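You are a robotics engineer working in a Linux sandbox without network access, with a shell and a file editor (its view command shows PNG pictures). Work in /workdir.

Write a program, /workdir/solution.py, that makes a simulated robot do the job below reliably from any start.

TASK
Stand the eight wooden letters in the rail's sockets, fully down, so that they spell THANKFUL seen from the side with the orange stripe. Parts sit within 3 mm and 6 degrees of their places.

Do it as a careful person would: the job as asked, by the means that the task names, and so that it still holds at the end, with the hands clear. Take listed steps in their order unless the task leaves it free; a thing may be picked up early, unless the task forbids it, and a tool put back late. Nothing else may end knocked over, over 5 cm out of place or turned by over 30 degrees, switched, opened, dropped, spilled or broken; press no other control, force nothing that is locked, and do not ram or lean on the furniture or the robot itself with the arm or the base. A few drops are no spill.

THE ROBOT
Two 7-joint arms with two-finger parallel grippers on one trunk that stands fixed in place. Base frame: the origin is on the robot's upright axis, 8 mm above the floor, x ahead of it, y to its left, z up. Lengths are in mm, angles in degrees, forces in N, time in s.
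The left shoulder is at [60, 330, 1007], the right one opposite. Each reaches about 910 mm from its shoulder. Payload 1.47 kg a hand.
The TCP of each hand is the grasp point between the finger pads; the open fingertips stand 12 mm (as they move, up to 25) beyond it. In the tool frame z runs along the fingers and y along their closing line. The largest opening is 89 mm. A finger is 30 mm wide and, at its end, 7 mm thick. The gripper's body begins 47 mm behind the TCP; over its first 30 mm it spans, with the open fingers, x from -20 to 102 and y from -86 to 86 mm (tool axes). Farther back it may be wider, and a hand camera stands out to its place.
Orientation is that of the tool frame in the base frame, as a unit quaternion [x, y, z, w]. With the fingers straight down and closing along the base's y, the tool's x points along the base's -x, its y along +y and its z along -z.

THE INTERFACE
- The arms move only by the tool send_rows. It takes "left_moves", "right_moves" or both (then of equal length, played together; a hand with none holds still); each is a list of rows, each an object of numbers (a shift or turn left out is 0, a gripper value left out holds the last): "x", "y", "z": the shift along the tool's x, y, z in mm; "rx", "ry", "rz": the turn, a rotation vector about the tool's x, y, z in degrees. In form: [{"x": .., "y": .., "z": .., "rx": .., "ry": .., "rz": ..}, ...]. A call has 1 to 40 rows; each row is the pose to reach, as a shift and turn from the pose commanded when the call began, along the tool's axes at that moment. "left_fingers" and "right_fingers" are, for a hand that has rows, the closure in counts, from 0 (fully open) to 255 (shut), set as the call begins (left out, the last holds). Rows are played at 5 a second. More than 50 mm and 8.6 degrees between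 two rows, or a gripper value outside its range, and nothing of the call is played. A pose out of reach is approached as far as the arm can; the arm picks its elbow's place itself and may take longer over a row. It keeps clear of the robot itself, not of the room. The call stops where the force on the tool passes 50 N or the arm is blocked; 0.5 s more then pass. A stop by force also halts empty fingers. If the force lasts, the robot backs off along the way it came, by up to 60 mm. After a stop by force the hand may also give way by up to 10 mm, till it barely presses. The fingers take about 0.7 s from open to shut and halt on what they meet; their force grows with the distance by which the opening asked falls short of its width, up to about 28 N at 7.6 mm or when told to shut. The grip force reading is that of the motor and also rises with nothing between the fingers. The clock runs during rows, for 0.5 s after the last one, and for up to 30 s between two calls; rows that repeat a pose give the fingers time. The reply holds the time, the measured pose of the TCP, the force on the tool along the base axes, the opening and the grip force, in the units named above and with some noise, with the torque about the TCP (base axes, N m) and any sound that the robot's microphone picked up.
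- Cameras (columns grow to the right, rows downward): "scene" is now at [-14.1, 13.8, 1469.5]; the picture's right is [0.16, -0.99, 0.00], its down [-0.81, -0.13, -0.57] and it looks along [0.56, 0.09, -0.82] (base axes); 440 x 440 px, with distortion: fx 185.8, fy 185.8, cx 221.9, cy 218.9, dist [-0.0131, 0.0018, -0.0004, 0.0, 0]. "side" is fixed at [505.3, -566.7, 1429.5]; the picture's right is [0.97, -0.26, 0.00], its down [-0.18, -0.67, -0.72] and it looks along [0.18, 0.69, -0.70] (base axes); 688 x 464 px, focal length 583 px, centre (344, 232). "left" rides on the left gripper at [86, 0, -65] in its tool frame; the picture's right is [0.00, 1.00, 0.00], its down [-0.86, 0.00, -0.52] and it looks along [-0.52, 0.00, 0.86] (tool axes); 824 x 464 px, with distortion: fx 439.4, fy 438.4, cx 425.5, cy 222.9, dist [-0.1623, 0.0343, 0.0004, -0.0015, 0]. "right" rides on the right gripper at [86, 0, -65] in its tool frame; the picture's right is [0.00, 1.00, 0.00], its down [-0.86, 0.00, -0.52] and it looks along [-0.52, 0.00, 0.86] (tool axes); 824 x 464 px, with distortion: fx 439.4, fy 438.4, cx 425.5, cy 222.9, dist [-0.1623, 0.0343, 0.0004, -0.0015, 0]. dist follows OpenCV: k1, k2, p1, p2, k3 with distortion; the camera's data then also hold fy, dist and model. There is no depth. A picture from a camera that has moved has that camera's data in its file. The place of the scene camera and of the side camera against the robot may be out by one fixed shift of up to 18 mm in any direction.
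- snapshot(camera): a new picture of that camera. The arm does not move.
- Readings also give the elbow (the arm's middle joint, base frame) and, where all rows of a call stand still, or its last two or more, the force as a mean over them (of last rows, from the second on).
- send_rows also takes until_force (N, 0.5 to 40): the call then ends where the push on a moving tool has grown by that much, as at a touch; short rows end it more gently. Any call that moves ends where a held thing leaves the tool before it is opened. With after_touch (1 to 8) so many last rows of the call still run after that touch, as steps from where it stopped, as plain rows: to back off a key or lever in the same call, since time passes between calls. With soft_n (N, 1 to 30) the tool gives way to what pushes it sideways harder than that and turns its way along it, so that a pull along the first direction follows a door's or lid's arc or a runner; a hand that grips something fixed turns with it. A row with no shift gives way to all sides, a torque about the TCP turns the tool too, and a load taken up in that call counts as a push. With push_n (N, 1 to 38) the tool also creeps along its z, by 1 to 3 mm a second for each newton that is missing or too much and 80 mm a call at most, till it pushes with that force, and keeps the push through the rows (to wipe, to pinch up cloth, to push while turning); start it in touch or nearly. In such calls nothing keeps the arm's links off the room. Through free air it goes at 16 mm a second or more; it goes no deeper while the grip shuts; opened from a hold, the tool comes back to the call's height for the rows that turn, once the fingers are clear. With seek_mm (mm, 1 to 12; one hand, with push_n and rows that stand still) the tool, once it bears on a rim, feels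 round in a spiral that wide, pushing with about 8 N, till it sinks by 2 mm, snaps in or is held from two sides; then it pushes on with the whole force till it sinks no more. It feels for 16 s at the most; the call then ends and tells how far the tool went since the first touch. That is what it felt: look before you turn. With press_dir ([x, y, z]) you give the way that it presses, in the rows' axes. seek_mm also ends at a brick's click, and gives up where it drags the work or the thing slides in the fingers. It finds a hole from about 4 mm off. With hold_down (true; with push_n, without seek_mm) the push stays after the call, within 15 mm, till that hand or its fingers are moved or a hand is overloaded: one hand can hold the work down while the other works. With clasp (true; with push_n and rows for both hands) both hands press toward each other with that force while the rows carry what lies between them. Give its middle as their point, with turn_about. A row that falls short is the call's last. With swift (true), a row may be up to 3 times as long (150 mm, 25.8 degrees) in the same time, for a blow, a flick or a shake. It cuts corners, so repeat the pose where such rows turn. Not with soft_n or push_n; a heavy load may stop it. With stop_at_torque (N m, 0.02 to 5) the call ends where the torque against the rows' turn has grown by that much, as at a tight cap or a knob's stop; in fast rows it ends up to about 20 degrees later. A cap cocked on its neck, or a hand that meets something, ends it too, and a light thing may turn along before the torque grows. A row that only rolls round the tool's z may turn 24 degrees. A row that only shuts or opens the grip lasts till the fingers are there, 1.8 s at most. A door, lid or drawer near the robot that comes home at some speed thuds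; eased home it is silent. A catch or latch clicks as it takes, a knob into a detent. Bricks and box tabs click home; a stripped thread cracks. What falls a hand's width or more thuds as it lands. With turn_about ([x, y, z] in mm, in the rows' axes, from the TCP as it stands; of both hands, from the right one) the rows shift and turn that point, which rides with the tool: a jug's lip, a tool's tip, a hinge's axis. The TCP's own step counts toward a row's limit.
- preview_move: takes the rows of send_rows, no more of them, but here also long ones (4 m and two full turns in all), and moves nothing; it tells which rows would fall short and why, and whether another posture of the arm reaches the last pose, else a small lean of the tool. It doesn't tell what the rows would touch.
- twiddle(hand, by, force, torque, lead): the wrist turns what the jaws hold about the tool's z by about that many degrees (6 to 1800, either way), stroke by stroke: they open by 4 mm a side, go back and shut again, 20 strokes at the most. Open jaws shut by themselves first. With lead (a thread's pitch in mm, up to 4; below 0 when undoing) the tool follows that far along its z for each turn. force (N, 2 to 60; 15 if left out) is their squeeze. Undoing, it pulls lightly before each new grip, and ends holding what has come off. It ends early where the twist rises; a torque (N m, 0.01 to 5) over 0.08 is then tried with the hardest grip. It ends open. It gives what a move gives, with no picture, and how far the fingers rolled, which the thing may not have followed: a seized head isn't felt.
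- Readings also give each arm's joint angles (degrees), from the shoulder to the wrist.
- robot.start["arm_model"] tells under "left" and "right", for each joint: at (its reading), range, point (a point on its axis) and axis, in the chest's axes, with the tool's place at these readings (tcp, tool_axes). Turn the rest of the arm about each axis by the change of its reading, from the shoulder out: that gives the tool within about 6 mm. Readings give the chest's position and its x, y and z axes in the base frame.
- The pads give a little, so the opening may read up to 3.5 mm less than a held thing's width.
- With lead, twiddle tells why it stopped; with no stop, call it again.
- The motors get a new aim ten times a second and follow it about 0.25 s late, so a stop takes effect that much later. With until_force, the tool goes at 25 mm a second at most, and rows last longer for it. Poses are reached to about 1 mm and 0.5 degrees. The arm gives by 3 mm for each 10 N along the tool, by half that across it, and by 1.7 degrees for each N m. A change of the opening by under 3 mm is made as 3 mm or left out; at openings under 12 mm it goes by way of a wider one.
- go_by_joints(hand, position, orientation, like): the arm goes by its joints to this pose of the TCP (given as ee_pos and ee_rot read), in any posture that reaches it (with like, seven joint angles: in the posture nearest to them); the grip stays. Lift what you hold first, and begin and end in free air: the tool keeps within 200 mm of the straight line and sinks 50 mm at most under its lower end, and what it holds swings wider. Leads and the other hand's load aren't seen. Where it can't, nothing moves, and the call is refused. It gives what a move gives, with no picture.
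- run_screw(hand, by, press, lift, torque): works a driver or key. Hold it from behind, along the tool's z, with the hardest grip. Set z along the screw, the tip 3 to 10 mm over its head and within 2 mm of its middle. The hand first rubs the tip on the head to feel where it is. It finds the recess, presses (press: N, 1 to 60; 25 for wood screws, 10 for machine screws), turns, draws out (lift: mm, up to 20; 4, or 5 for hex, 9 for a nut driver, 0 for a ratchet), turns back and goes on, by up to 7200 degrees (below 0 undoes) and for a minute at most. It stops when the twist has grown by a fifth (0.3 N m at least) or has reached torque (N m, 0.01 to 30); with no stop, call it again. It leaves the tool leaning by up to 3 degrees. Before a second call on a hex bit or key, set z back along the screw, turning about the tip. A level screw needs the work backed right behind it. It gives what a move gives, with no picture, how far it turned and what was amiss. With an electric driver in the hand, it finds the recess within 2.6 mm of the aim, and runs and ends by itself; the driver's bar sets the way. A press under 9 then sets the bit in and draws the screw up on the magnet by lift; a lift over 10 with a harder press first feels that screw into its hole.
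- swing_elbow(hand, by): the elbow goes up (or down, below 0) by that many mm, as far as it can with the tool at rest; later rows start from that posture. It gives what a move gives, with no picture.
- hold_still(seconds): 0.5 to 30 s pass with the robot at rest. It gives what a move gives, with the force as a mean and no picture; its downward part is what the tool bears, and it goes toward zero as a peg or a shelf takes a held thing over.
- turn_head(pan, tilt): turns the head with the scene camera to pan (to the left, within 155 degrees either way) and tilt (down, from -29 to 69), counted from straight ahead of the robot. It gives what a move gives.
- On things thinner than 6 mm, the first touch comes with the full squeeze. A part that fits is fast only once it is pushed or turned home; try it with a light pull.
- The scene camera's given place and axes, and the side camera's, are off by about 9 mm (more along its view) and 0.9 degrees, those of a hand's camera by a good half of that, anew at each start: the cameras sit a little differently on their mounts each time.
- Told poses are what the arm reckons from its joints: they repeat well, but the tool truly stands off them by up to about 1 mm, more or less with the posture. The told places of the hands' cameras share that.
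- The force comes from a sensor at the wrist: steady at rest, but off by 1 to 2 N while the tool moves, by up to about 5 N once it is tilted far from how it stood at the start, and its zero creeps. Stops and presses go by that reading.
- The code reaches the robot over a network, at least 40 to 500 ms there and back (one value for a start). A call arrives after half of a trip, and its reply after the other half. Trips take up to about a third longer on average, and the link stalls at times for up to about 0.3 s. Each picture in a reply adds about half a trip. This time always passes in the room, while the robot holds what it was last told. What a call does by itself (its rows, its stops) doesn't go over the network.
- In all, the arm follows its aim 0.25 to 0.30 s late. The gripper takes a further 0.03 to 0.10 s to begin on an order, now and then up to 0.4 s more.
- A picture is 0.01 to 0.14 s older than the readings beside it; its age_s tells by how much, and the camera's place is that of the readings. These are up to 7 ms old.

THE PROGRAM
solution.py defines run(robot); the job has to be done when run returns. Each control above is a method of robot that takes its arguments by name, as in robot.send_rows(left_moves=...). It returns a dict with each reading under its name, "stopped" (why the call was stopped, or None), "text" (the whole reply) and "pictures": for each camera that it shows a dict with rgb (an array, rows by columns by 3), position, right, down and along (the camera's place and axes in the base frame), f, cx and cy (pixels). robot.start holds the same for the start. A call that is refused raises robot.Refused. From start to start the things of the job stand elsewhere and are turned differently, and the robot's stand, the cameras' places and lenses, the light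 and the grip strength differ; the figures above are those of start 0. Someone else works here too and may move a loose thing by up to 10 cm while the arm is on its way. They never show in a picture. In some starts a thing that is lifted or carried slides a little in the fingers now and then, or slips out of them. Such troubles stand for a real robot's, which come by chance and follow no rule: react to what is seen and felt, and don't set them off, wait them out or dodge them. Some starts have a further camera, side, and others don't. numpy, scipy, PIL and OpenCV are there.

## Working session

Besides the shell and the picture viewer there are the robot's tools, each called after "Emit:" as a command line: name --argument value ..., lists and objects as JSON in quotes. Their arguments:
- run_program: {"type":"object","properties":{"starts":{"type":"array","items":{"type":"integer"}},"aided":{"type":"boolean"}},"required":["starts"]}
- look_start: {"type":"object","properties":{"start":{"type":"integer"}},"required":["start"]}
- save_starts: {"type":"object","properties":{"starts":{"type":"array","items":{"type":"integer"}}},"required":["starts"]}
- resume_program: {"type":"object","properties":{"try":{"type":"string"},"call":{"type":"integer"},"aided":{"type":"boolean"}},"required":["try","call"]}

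Start 0 reads:
time: 0.0
left_ee_pos: [391.3, 246.1, 1075.1]
left_ee_rot: [0.0, 1.0, -0.001, -0.001]
left_ft_force: [0.0, 0.0, 0.0]
left_ft_torque: [0.0, 0.0, 0.0]
left_gripper_width: 88.8
left_grasp_force: 0.0
left_joint angles: [68.6, -37.3, -38.7, 123.4, -22.2, 87.5, -142.9]
left_elbow: [38.0, 477.1, 1265.0]
right_ee_pos: [444.6, -127.3, 1049.4]
right_ee_rot: [0.0, 1.0, -0.001, 0.0]
right_ft_force: [0.0, 0.0, 0.0]
right_ft_torque: [0.0, 0.0, 0.0]
right_gripper_width: 88.8
right_grasp_force: 0.0
right_joint angles: [53.9, -9.5, -24.0, 112.7, -4.0, 76.1, -148.8]
right_elbow: [76.8, -343.0, 1304.0]
chest position: [0.1, 0.0, 1007.0]
chest axes: [[1.0, -0.0002, 0.0], [0.0002, 1.0, 0.0], [0.0, 0.0, 1.0]]
head pan, tilt: [8.9, 55.6]
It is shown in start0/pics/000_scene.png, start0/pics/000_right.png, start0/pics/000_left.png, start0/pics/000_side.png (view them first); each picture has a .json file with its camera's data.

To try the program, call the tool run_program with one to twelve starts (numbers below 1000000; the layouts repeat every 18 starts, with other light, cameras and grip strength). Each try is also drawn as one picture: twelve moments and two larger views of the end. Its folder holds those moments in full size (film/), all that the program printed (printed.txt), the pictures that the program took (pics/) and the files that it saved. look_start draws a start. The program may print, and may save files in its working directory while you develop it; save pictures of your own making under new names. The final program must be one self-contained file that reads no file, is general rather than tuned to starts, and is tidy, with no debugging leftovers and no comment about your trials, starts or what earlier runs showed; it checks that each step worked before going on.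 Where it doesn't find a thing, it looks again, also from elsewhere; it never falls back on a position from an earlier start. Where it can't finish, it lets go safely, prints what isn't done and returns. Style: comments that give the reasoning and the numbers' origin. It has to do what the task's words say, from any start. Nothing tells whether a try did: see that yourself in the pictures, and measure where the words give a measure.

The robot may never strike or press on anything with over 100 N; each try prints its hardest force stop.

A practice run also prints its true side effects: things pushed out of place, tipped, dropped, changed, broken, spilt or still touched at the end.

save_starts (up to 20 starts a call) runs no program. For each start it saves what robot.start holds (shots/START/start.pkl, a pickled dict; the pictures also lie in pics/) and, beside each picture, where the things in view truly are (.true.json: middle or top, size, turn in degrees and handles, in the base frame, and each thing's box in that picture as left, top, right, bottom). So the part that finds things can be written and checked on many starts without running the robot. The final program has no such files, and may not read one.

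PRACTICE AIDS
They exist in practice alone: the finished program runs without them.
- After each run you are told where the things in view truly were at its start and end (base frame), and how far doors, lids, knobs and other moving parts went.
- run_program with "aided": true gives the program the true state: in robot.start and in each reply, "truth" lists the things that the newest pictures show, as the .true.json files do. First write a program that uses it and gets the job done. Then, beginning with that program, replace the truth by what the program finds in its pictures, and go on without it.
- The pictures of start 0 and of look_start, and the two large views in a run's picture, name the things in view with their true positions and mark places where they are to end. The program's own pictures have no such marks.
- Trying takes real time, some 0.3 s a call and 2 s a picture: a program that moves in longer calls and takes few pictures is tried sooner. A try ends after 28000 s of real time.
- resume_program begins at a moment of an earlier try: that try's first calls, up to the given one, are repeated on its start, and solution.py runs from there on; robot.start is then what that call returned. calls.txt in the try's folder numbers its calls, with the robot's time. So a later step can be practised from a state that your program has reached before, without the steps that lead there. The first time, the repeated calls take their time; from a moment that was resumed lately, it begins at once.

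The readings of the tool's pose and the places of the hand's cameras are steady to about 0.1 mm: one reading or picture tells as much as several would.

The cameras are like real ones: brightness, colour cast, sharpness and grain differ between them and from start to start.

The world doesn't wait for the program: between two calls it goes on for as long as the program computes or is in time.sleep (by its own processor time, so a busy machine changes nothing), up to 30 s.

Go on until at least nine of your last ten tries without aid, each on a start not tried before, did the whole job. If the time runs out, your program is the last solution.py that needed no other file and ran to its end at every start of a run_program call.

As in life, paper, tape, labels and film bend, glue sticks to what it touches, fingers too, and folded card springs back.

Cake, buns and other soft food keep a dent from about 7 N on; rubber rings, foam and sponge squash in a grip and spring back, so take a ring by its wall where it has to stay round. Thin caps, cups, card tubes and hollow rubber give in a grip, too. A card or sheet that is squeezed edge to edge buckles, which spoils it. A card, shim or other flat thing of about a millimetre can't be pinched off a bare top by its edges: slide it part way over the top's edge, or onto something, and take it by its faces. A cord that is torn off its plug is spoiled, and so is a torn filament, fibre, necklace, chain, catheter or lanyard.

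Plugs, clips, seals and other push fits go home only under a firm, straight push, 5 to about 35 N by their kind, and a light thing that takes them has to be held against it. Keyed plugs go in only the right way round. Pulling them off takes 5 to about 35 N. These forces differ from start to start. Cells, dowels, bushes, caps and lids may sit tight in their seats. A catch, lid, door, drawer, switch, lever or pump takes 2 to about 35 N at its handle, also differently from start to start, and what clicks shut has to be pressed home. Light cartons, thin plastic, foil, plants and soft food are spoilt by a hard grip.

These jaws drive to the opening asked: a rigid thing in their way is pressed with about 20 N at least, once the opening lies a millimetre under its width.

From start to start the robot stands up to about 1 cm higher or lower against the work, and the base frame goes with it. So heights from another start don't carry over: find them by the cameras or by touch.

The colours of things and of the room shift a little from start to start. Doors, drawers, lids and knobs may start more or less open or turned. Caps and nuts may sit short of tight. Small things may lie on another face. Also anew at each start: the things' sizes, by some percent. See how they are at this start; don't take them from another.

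```bash
cd /workdir && ls -laR . | head -50 && cat start0/pics/*.json && nproc && free -g && python3 -c "import cv2, numpy, scipy; print(cv2.__version__, numpy.__version__, scipy.__version__)"
```

```text
.:
total 16
drwxr-xr-x  4 agent agent 4096 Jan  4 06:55 .
drwxr-xr-x 22 root  root  4096 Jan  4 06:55 ..
drwxr-xr-x  2 agent agent 4096 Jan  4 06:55 pics
drwxr-xr-x  3 agent agent 4096 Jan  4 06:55 start0

./pics:
total 8
drwxr-xr-x 2 agent agent 4096 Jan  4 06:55 .
drwxr-xr-x 4 agent agent 4096 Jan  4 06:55 ..

./start0:
total 12
drwxr-xr-x 3 agent agent 4096 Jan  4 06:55 .
drwxr-xr-x 4 agent agent 4096 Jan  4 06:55 ..
drwxr-xr-x 2 agent agent 4096 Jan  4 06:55 pics

./start0/pics:
total 1860
drwxr-xr-x 2 agent agent   4096 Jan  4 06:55 .
drwxr-xr-x 3 agent agent   4096 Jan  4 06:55 ..
-rw-r--r-- 1 agent agent    274 Jan  1  1970 000_left.json
-rw-r--r-- 1 agent agent 589705 Jan  1  1970 000_left.png
-rw-r--r-- 1 agent agent    275 Jan  1  1970 000_right.json
-rw-r--r-- 1 agent agent 488171 Jan  1  1970 000_right.png
-rw-r--r-- 1 agent agent    271 Jan  1  1970 000_scene.json
-rw-r--r-- 1 agent agent 230187 Jan  1  1970 000_scene.png
-rw-r--r-- 1 agent agent    197 Jan  1  1970 000_side.json
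-rw-r--r-- 1 agent agent 562640 Jan  1  1970 000_side.png
{"position": [305.5, 245.7, 1139.6], "right": [-0.0006, 1.0, -0.0011], "down": [0.8563, 0.0012, 0.5165], "along": [0.5165, -0.0006, -0.8563], "f": 439.4, "cx": 425.5, "cy": 222.9, "fy": 438.4, "dist": [-0.1623, 0.0343, 0.0004, -0.0015, 0], "model": "radial", "age_s": 0.044}{"position": [358.1, -126.9, 1114.4], "right": [-0.0001, 1.0, -0.0004], "down": [0.8563, 0.0003, 0.5166], "along": [0.5166, -0.0002, -0.8563], "f": 439.4, "cx": 425.5, "cy": 222.9, "fy": 438.4, "dist": [-0.1623, 0.0343, 0.0004, -0.0015, 0], "model": "radial", "age_s": 0.052}{"position": [-14.1, 13.8, 1469.5], "right": [0.1551, -0.9879, 0.0], "down": [-0.8149, -0.1279, -0.5654], "along": [0.5585, 0.0877, -0.8248], "f": 185.8, "cx": 221.9, "cy": 218.9, "fy": 185.8, "dist": [-0.0131, 0.0018, -0.0004, 0.0, 0], "model": "radial", "age_s": 0.045}{"position": [505.3, -566.7, 1429.5], "right": [0.9663, -0.2572, 0.0], "down": [-0.1793, -0.6734, -0.7172], "along": [0.1845, 0.6931, -0.6969], "f": 583.1, "cx": 344.0, "cy": 232.0, "age_s": 0.035}2
               total        used        free      shared  buff/cache   available
Mem:               3           0           3           0           0           3
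Swap:              0           0           0
4.12.0 2.3.5 1.16.1
```

View /workdir/start0/pics/000_scene.png

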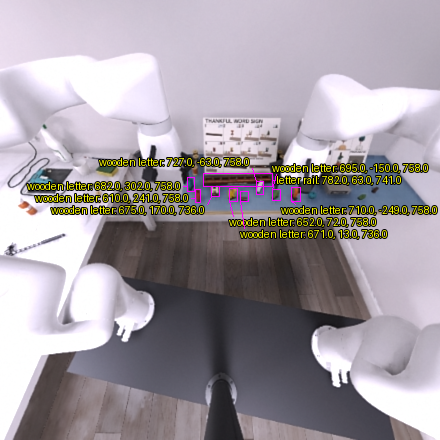

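View /workdir/start0/pics/000_right.png

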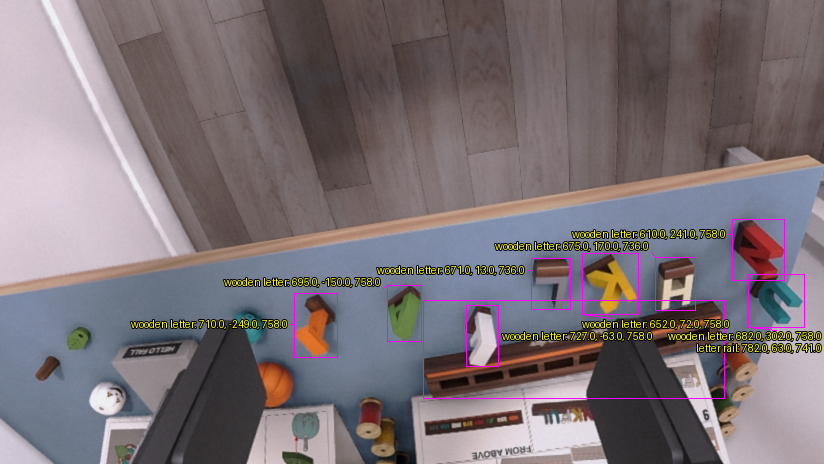

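View /workdir/start0/pics/000_left.png

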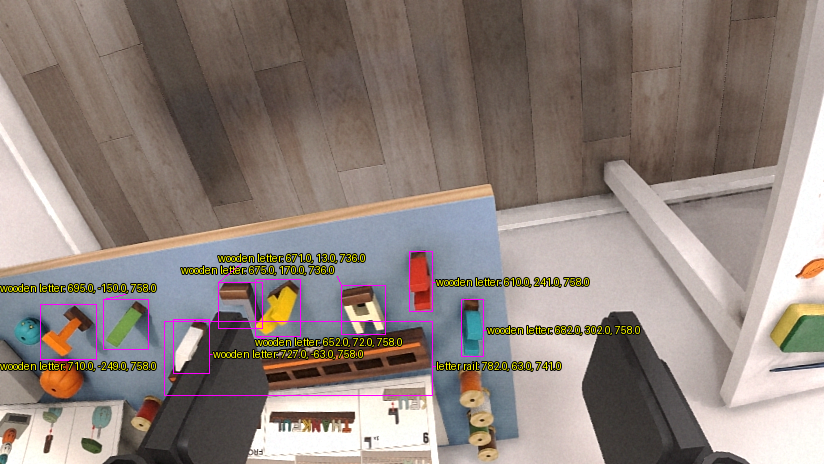

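View /workdir/start0/pics/000_side.png

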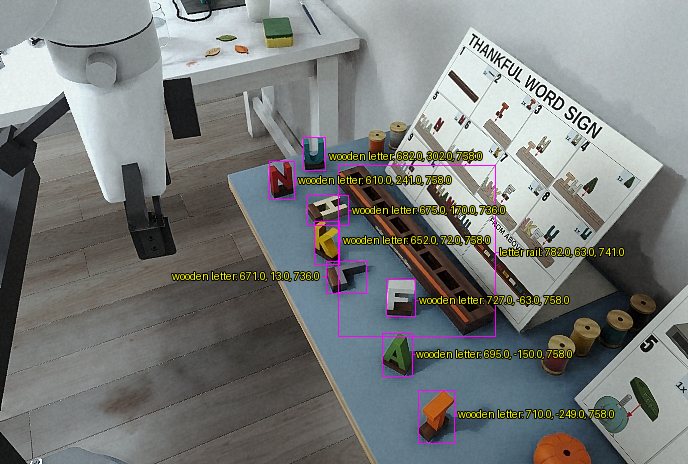

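Emit:
save_starts --starts '[0,1,2,3,4,5,6,7,8,9,10,11,12,13,14,15,16,17]'

```text
shots/0: start.pkl, pics/000_scene.true.json, pics/000_right.true.json, pics/000_left.true.json, pics/000_side.true.json
shots/1: start.pkl, pics/000_scene.true.json, pics/000_right.true.json, pics/000_left.true.json, pics/000_side.true.json
shots/2: start.pkl, pics/000_scene.true.json, pics/000_right.true.json, pics/000_left.true.json, pics/000_side.true.json
shots/3: start.pkl, pics/000_scene.true.json, pics/000_right.true.json, pics/000_left.true.json, pics/000_side.true.json
shots/4: start.pkl, pics/000_scene.true.json, pics/000_right.true.json, pics/000_left.true.json, pics/000_side.true.json
shots/5: start.pkl, pics/000_scene.true.json, pics/000_right.true.json, pics/000_left.true.json, pics/000_side.true.json
shots/6: start.pkl, pics/000_scene.true.json, pics/000_right.true.json, pics/000_left.true.json, pics/000_side.true.json
shots/7: start.pkl, pics/000_scene.true.json, pics/000_right.true.json, pics/000_left.true.json, pics/000_side.true.json
shots/8: start.pkl, pics/000_scene.true.json, pics/000_right.true.json, pics/000_left.true.json, pics/000_side.true.json
shots/9: start.pkl, pics/000_scene.true.json, pics/000_right.true.json, pics/000_left.true.json, pics/000_side.true.json
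shots/10: start.pkl, pics/000_scene.true.json, pics/000_right.true.json, pics/000_left.true.json, pics/000_side.true.json
shots/11: start.pkl, pics/000_scene.true.json, pics/000_right.true.json, pics/000_left.true.json, pics/000_side.true.json
shots/12: start.pkl, pics/000_scene.true.json, pics/000_right.true.json, pics/000_left.true.json, pics/000_side.true.json
shots/13: start.pkl, pics/000_scene.true.json, pics/000_right.true.json, pics/000_left.true.json, pics/000_side.true.json
shots/14: start.pkl, pics/000_scene.true.json, pics/000_right.true.json, pics/000_left.true.json, pics/000_side.true.json
shots/15: start.pkl, pics/000_scene.true.json, pics/000_right.true.json, pics/000_left.true.json, pics/000_side.true.json
shots/16: start.pkl, pics/000_scene.true.json, pics/000_right.true.json, pics/000_left.true.json, pics/000_side.true.json
shots/17: start.pkl, pics/000_scene.true.json, pics/000_right.true.json, pics/000_left.true.json, pics/000_side.true.json
```

```bash
cd /workdir && ls -R shots/0 && cat shots/0/pics/000_side.true.json && python3 -c "
import pickle
s=pickle.load(open('shots/0/start.pkl','rb'))
for k,v in s.items():
    if k=='pictures':
        for c,p in v.items(): print(c,{a:(b if a!='rgb' else b.shape) for a,b in p.items()})
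    else: print(k,':',v)
"; pip list 2>/dev/null; which gcc g++ cc
```

```text
shots/0:
pics
start.pkl

shots/0/pics:
000_left.json
000_left.png
000_left.true.json
000_right.json
000_right.png
000_right.true.json
000_scene.json
000_scene.png
000_scene.true.json
000_side.json
000_side.png
000_side.true.json
{"time_s": 0.0, "things": [{"name": "letter rail", "centre": [782.0, 63.0, 741.0], "size": [381.0, 51.0, 27.0], "yaw": -76.0, "tilt": 0, "foot_top_z": [727.0, 754.0], "box": [338, 165, 495, 336]}, {"name": "wooden letter", "centre": [710.0, -249.0, 758.0], "size": [36.0, 17.0, 61.0], "yaw": -153.0, "tilt": 0, "foot_top_z": [727.0, 788.0], "box": [418, 390, 454, 443]}, {"name": "wooden letter", "centre": [675.0, 170.0, 736.0], "size": [36.0, 17.0, 61.0], "yaw": -76.0, "tilt": 90, "foot_top_z": [727.0, 744.0], "box": [307, 195, 348, 225]}, {"name": "wooden letter", "centre": [695.0, -150.0, 758.0], "size": [36.0, 17.0, 61.0], "yaw": 132.0, "tilt": 0, "foot_top_z": [727.0, 788.0], "box": [382, 333, 412, 376]}, {"name": "wooden letter", "centre": [610.0, 241.0, 758.0], "size": [36.0, 17.0, 61.0], "yaw": 10.0, "tilt": 0, "foot_top_z": [727.0, 788.0], "box": [269, 161, 294, 199]}, {"name": "wooden letter", "centre": [652.0, 72.0, 758.0], "size": [36.0, 17.0, 61.0], "yaw": -55.0, "tilt": 0, "foot_top_z": [727.0, 788.0], "box": [314, 221, 339, 264]}, {"name": "wooden letter", "centre": [727.0, -63.0, 758.0], "size": [36.0, 17.0, 61.0], "yaw": -18.0, "tilt": 0, "foot_top_z": [727.0, 788.0], "box": [386, 279, 415, 316]}, {"name": "wooden letter", "centre": [682.0, 302.0, 758.0], "size": [36.0, 17.0, 61.0], "yaw": 175.0, "tilt": 0, "foot_top_z": [727.0, 788.0], "box": [303, 137, 325, 170]}, {"name": "wooden letter", "centre": [671.0, 13.0, 736.0], "size": [36.0, 17.0, 61.0], "yaw":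 -88.0, "tilt": 90, "foot_top_z": [727.0, 744.0], "box": [326, 261, 366, 293]}]}stopped : None
text : time: 0.0
left_ee_pos: [391.3, 246.1, 1075.1]
left_ee_rot: [0.0, 1.0, -0.001, -0.001]
left_ft_force: [0.0, 0.0, 0.0]
left_ft_torque: [0.0, 0.0, 0.0]
left_gripper_width: 88.8
left_grasp_force: 0.0
left_joint angles: [68.6, -37.3, -38.7, 123.4, -22.2, 87.5, -142.9]
left_elbow: [38.0, 477.1, 1265.0]
right_ee_pos: [444.6, -127.3, 1049.4]
right_ee_rot: [0.0, 1.0, -0.001, 0.0]
right_ft_force: [0.0, 0.0, 0.0]
right_ft_torque: [0.0, 0.0, 0.0]
right_gripper_width: 88.8
right_grasp_force: 0.0
right_joint angles: [53.9, -9.5, -24.0, 112.7, -4.0, 76.1, -148.8]
right_elbow: [76.8, -343.0, 1304.0]
chest position: [0.1, 0.0, 1007.0]
chest axes: [[1.0, -0.0002, 0.0], [0.0002, 1.0, 0.0], [0.0, 0.0, 1.0]]
head pan, tilt: [8.9, 55.6]
time : 0.0
left_ee_pos : [391.3, 246.1, 1075.1]
left_ee_rot : [0.0, 1.0, -0.001, -0.001]
left_ft_force : [0.0, 0.0, 0.0]
left_ft_torque : [0.0, 0.0, 0.0]
left_gripper_width : 88.8
left_grasp_force : 0.0
left_joint angles : [68.6, -37.3, -38.7, 123.4, -22.2, 87.5, -142.9]
left_elbow : [38.0, 477.1, 1265.0]
right_ee_pos : [444.6, -127.3, 1049.4]
right_ee_rot : [0.0, 1.0, -0.001, 0.0]
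right_ft_force : [0.0, 0.0, 0.0]
right_ft_torque : [0.0, 0.0, 0.0]
right_gripper_width : 88.8
right_grasp_force : 0.0
right_joint angles : [53.9, -9.5, -24.0, 112.7, -4.0, 76.1, -148.8]
right_elbow : [76.8, -343.0, 1304.0]
chest position : [0.1, 0.0, 1007.0]
chest axes : [[1.0, -0.0002, 0.0], [0.0002, 1.0, 0.0], [0.0, 0.0, 1.0]]
head pan, tilt : [8.9, 55.6]
scene {'position': array([ -14.1,   13.8, 1469.5]), 'right': array([ 0.1551, -0.9879,  0.    ]), 'down': array([-0.8149, -0.1279, -0.5654]), 'along': array([ 0.5585,  0.0877, -0.8248]), 'f': 185.8, 'cx': 221.9, 'cy': 218.9, 'fy': 185.8, 'dist': array([-0.0131,  0.0018, -0.0004,  0.    ,  0.    ]), 'model': 'radial', 'age_s': 0.045, 'rgb': (440, 440, 3)}
right {'position': array([ 358.1, -126.9, 1114.4]), 'right': array([-1.e-04,  1.e+00, -4.e-04]), 'down': array([8.563e-01, 3.000e-04, 5.166e-01]), 'along': array([ 5.166e-01, -2.000e-04, -8.563e-01]), 'f': 439.4, 'cx': 425.5, 'cy': 222.9, 'fy': 438.4, 'dist': array([-0.1623,  0.0343,  0.0004, -0.0015,  0.    ]), 'model': 'radial', 'age_s': 0.052, 'rgb': (464, 824, 3)}
left {'position': array([ 305.5,  245.7, 1139.6]), 'right': array([-6.0e-04,  1.0e+00, -1.1e-03]), 'down': array([0.8563, 0.0012, 0.5165]), 'along': array([ 5.165e-01, -6.000e-04, -8.563e-01]), 'f': 439.4, 'cx': 425.5, 'cy': 222.9, 'fy': 438.4, 'dist': array([-0.1623,  0.0343,  0.0004, -0.0015,  0.    ]), 'model': 'radial', 'age_s': 0.044, 'rgb': (464, 824, 3)}
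side {'position': array([ 505.3, -566.7, 1429.5]), 'right': array([ 0.9663, -0.2572,  0.    ]), 'down': array([-0.1793, -0.6734, -0.7172]), 'along': array([ 0.1845,  0.6931, -0.6969]), 'f': 583.1, 'cx': 344.0, 'cy': 232.0, 'age_s': 0.035, 'rgb': (464, 688, 3)}
arm_model : {'left': {'at': [68.59, -37.32, -38.73, 123.39, -22.2, 87.53, -142.9], 'range': [[-175.0, 175.0], [-116.0, 118.0], [-175.0, 175.0], [-3.0, 181.0], [-175.0, 175.0], [-95.0, 178.0], [-175.0, 175.0]], 'point': [[60.0, 330.0, 0.0], [60.0, 330.0, 0.0], [-4.9, 495.4, 233.0], [37.6, 477.0, 257.8], [330.9, 292.4, 314.8], [330.9, 292.4, 314.8], [391.4, 246.5, 217.9]], 'axis': [[0.0, 0.0, -1.0], [0.931, 0.3651, 0.0], [0.2213, -0.5644, -0.7953], [0.5446, 0.748, -0.3793], [-0.7973, 0.6021, 0.0427], [0.6026, 0.798, -0.0019], [0.0009, 0.0017, 1.0]], 'slides': [False, False, False, False, False, False, False], 'tcp': [391.3, 246.2, 68.1], 'tool_axes': [[-1.0, -0.0007, 0.0009], [-0.0007, 1.0, -0.0017], [-0.0009, -0.0017, -1.0]]}, 'right': {'at': [53.95, -9.49, -24.02, 112.68, -4.01, 76.09, -148.83], 'range': [[-175.0, 175.0], [-116.0, 118.0], [-175.0, 175.0], [-3.0, 181.0], [-175.0, 175.0], [-95.0, 178.0], [-175.0, 175.0]], 'point': [[60.0, -330.0, 0.0], [60.0, -330.0, 0.0], [31.6, -369.1, 289.0], [76.7, -343.4, 296.9], [379.8, -166.2, 289.3], [379.8, -166.2, 289.3], [444.8, -127.0, 192.2]], 'axis': [[0.0, 0.0, 1.0], [-0.8085, 0.5885, 0.0], [-0.097, -0.1333, 0.9863], [-0.5022, 0.8622, 0.0671], [0.8303, 0.5024, -0.2414], [-0.5179, 0.8555, -0.0008], [-0.0005, -0.0012, -1.0]], 'slides': [False, False, False, False, False, False, False], 'tcp': [444.7, -127.2, 42.4], 'tool_axes': [[-1.0, -0.0003, 0.0005], [-0.0003, 1.0, -0.0012], [-0.0005, -0.0012, -1.0]]}}which: no gcc in (/usr/local/sbin:/usr/local/bin:/usr/sbin:/usr/bin:/sbin:/bin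)
which: no g++ in (/usr/local/sbin:/usr/local/bin:/usr/sbin:/usr/bin:/sbin:/bin)
which: no cc in (/usr/local/sbin:/usr/local/bin:/usr/sbin:/usr/bin:/sbin:/bin)
```

```bash
cd /workdir && python3 -m pip list 2>/dev/null; python3 --version; cat > tr.py <<'E'
import json,glob,pickle
def truth(s):
    out=[]
    for c in ['side','scene','right','left']:
        try: t=json.load(open(f'shots/{s}/pics/000_{c}.true.json'))['things']
        except FileNotFoundError: continue
        if len(t)>len(out): out=t
    return out
if __name__=='__main__':
  for s in range(18):
    st=pickle.load(open(f'shots/{s}/start.pkl','rb'))
    print('start',s,list(st['pictures']),st['left_ee_pos'],st['right_ee_pos'],st['chest position'])
    for i,t in enumerate(truth(s)):
        print('   ',' THANKFUL'[i],t['name'][:6],t['centre'],t['size'],t['yaw'],t['tilt'],t['foot_top_z'])
E
python3 tr.py
```

```text
Python 3.13.15
start 0 ['scene', 'right', 'left', 'side'] [391.3, 246.1, 1075.1] [444.6, -127.3, 1049.4] [0.1, 0.0, 1007.0]
      letter [782.0, 63.0, 741.0] [381.0, 51.0, 27.0] -76.0 0 [727.0, 754.0]
    T wooden [710.0, -249.0, 758.0] [36.0, 17.0, 61.0] -153.0 0 [727.0, 788.0]
    H wooden [675.0, 170.0, 736.0] [36.0, 17.0, 61.0] -76.0 90 [727.0, 744.0]
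    A wooden [695.0, -150.0, 758.0] [36.0, 17.0, 61.0] 132.0 0 [727.0, 788.0]
    N wooden [610.0, 241.0, 758.0] [36.0, 17.0, 61.0] 10.0 0 [727.0, 788.0]
    K wooden [652.0, 72.0, 758.0] [36.0, 17.0, 61.0] -55.0 0 [727.0, 788.0]
    F wooden [727.0, -63.0, 758.0] [36.0, 17.0, 61.0] -18.0 0 [727.0, 788.0]
    U wooden [682.0, 302.0, 758.0] [36.0, 17.0, 61.0] 175.0 0 [727.0, 788.0]
    L wooden [671.0, 13.0, 736.0] [36.0, 17.0, 61.0] -88.0 90 [727.0, 744.0]
start 1 ['scene', 'right', 'left', 'side'] [457.9, 67.7, 1019.6] [415.4, -321.5, 1051.6] [-0.1, -0.2, 1007.0]
      letter [694.0, -117.0, 755.0] [372.0, 50.0, 26.0] -96.0 0 [742.0, 768.0]
    T wooden [617.0, -128.0, 771.0] [35.0, 17.0, 60.0] -54.0 0 [742.0, 801.0]
    H wooden [613.0, -17.0, 750.0] [35.0, 17.0, 60.0] -89.0 90 [742.0, 758.0]
    A wooden [558.0, -275.0, 771.0] [35.0, 17.0, 60.0] -27.0 0 [742.0, 801.0]
    N wooden [631.0, 110.0, 771.0] [35.0, 17.0, 60.0] 75.0 0 [742.0, 801.0]
    K wooden [573.0, 116.0, 771.0] [35.0, 17.0, 60.0] -66.0 0 [742.0, 801.0]
    F wooden [637.0, -466.0, 771.0] [35.0, 17.0, 60.0] 166.0 0 [742.0, 801.0]
    U wooden [604.0, 52.0, 771.0] [35.0, 17.0, 60.0] 96.0 0 [742.0, 801.0]
    L wooden [591.0, -217.0, 750.0] [35.0, 17.0, 60.0] -111.0 90 [742.0, 758.0]Traceback (most recent call last):
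  File "/workdir/tr.py", line 14, in <module>
    print('   ',' THANKFUL'[i],t['name'][:6],t['centre'],t['size'],t['yaw'],t['tilt'],t['foot_top_z'])
                ~~~~~~~~~~~^^^
IndexError: string index out of range
```

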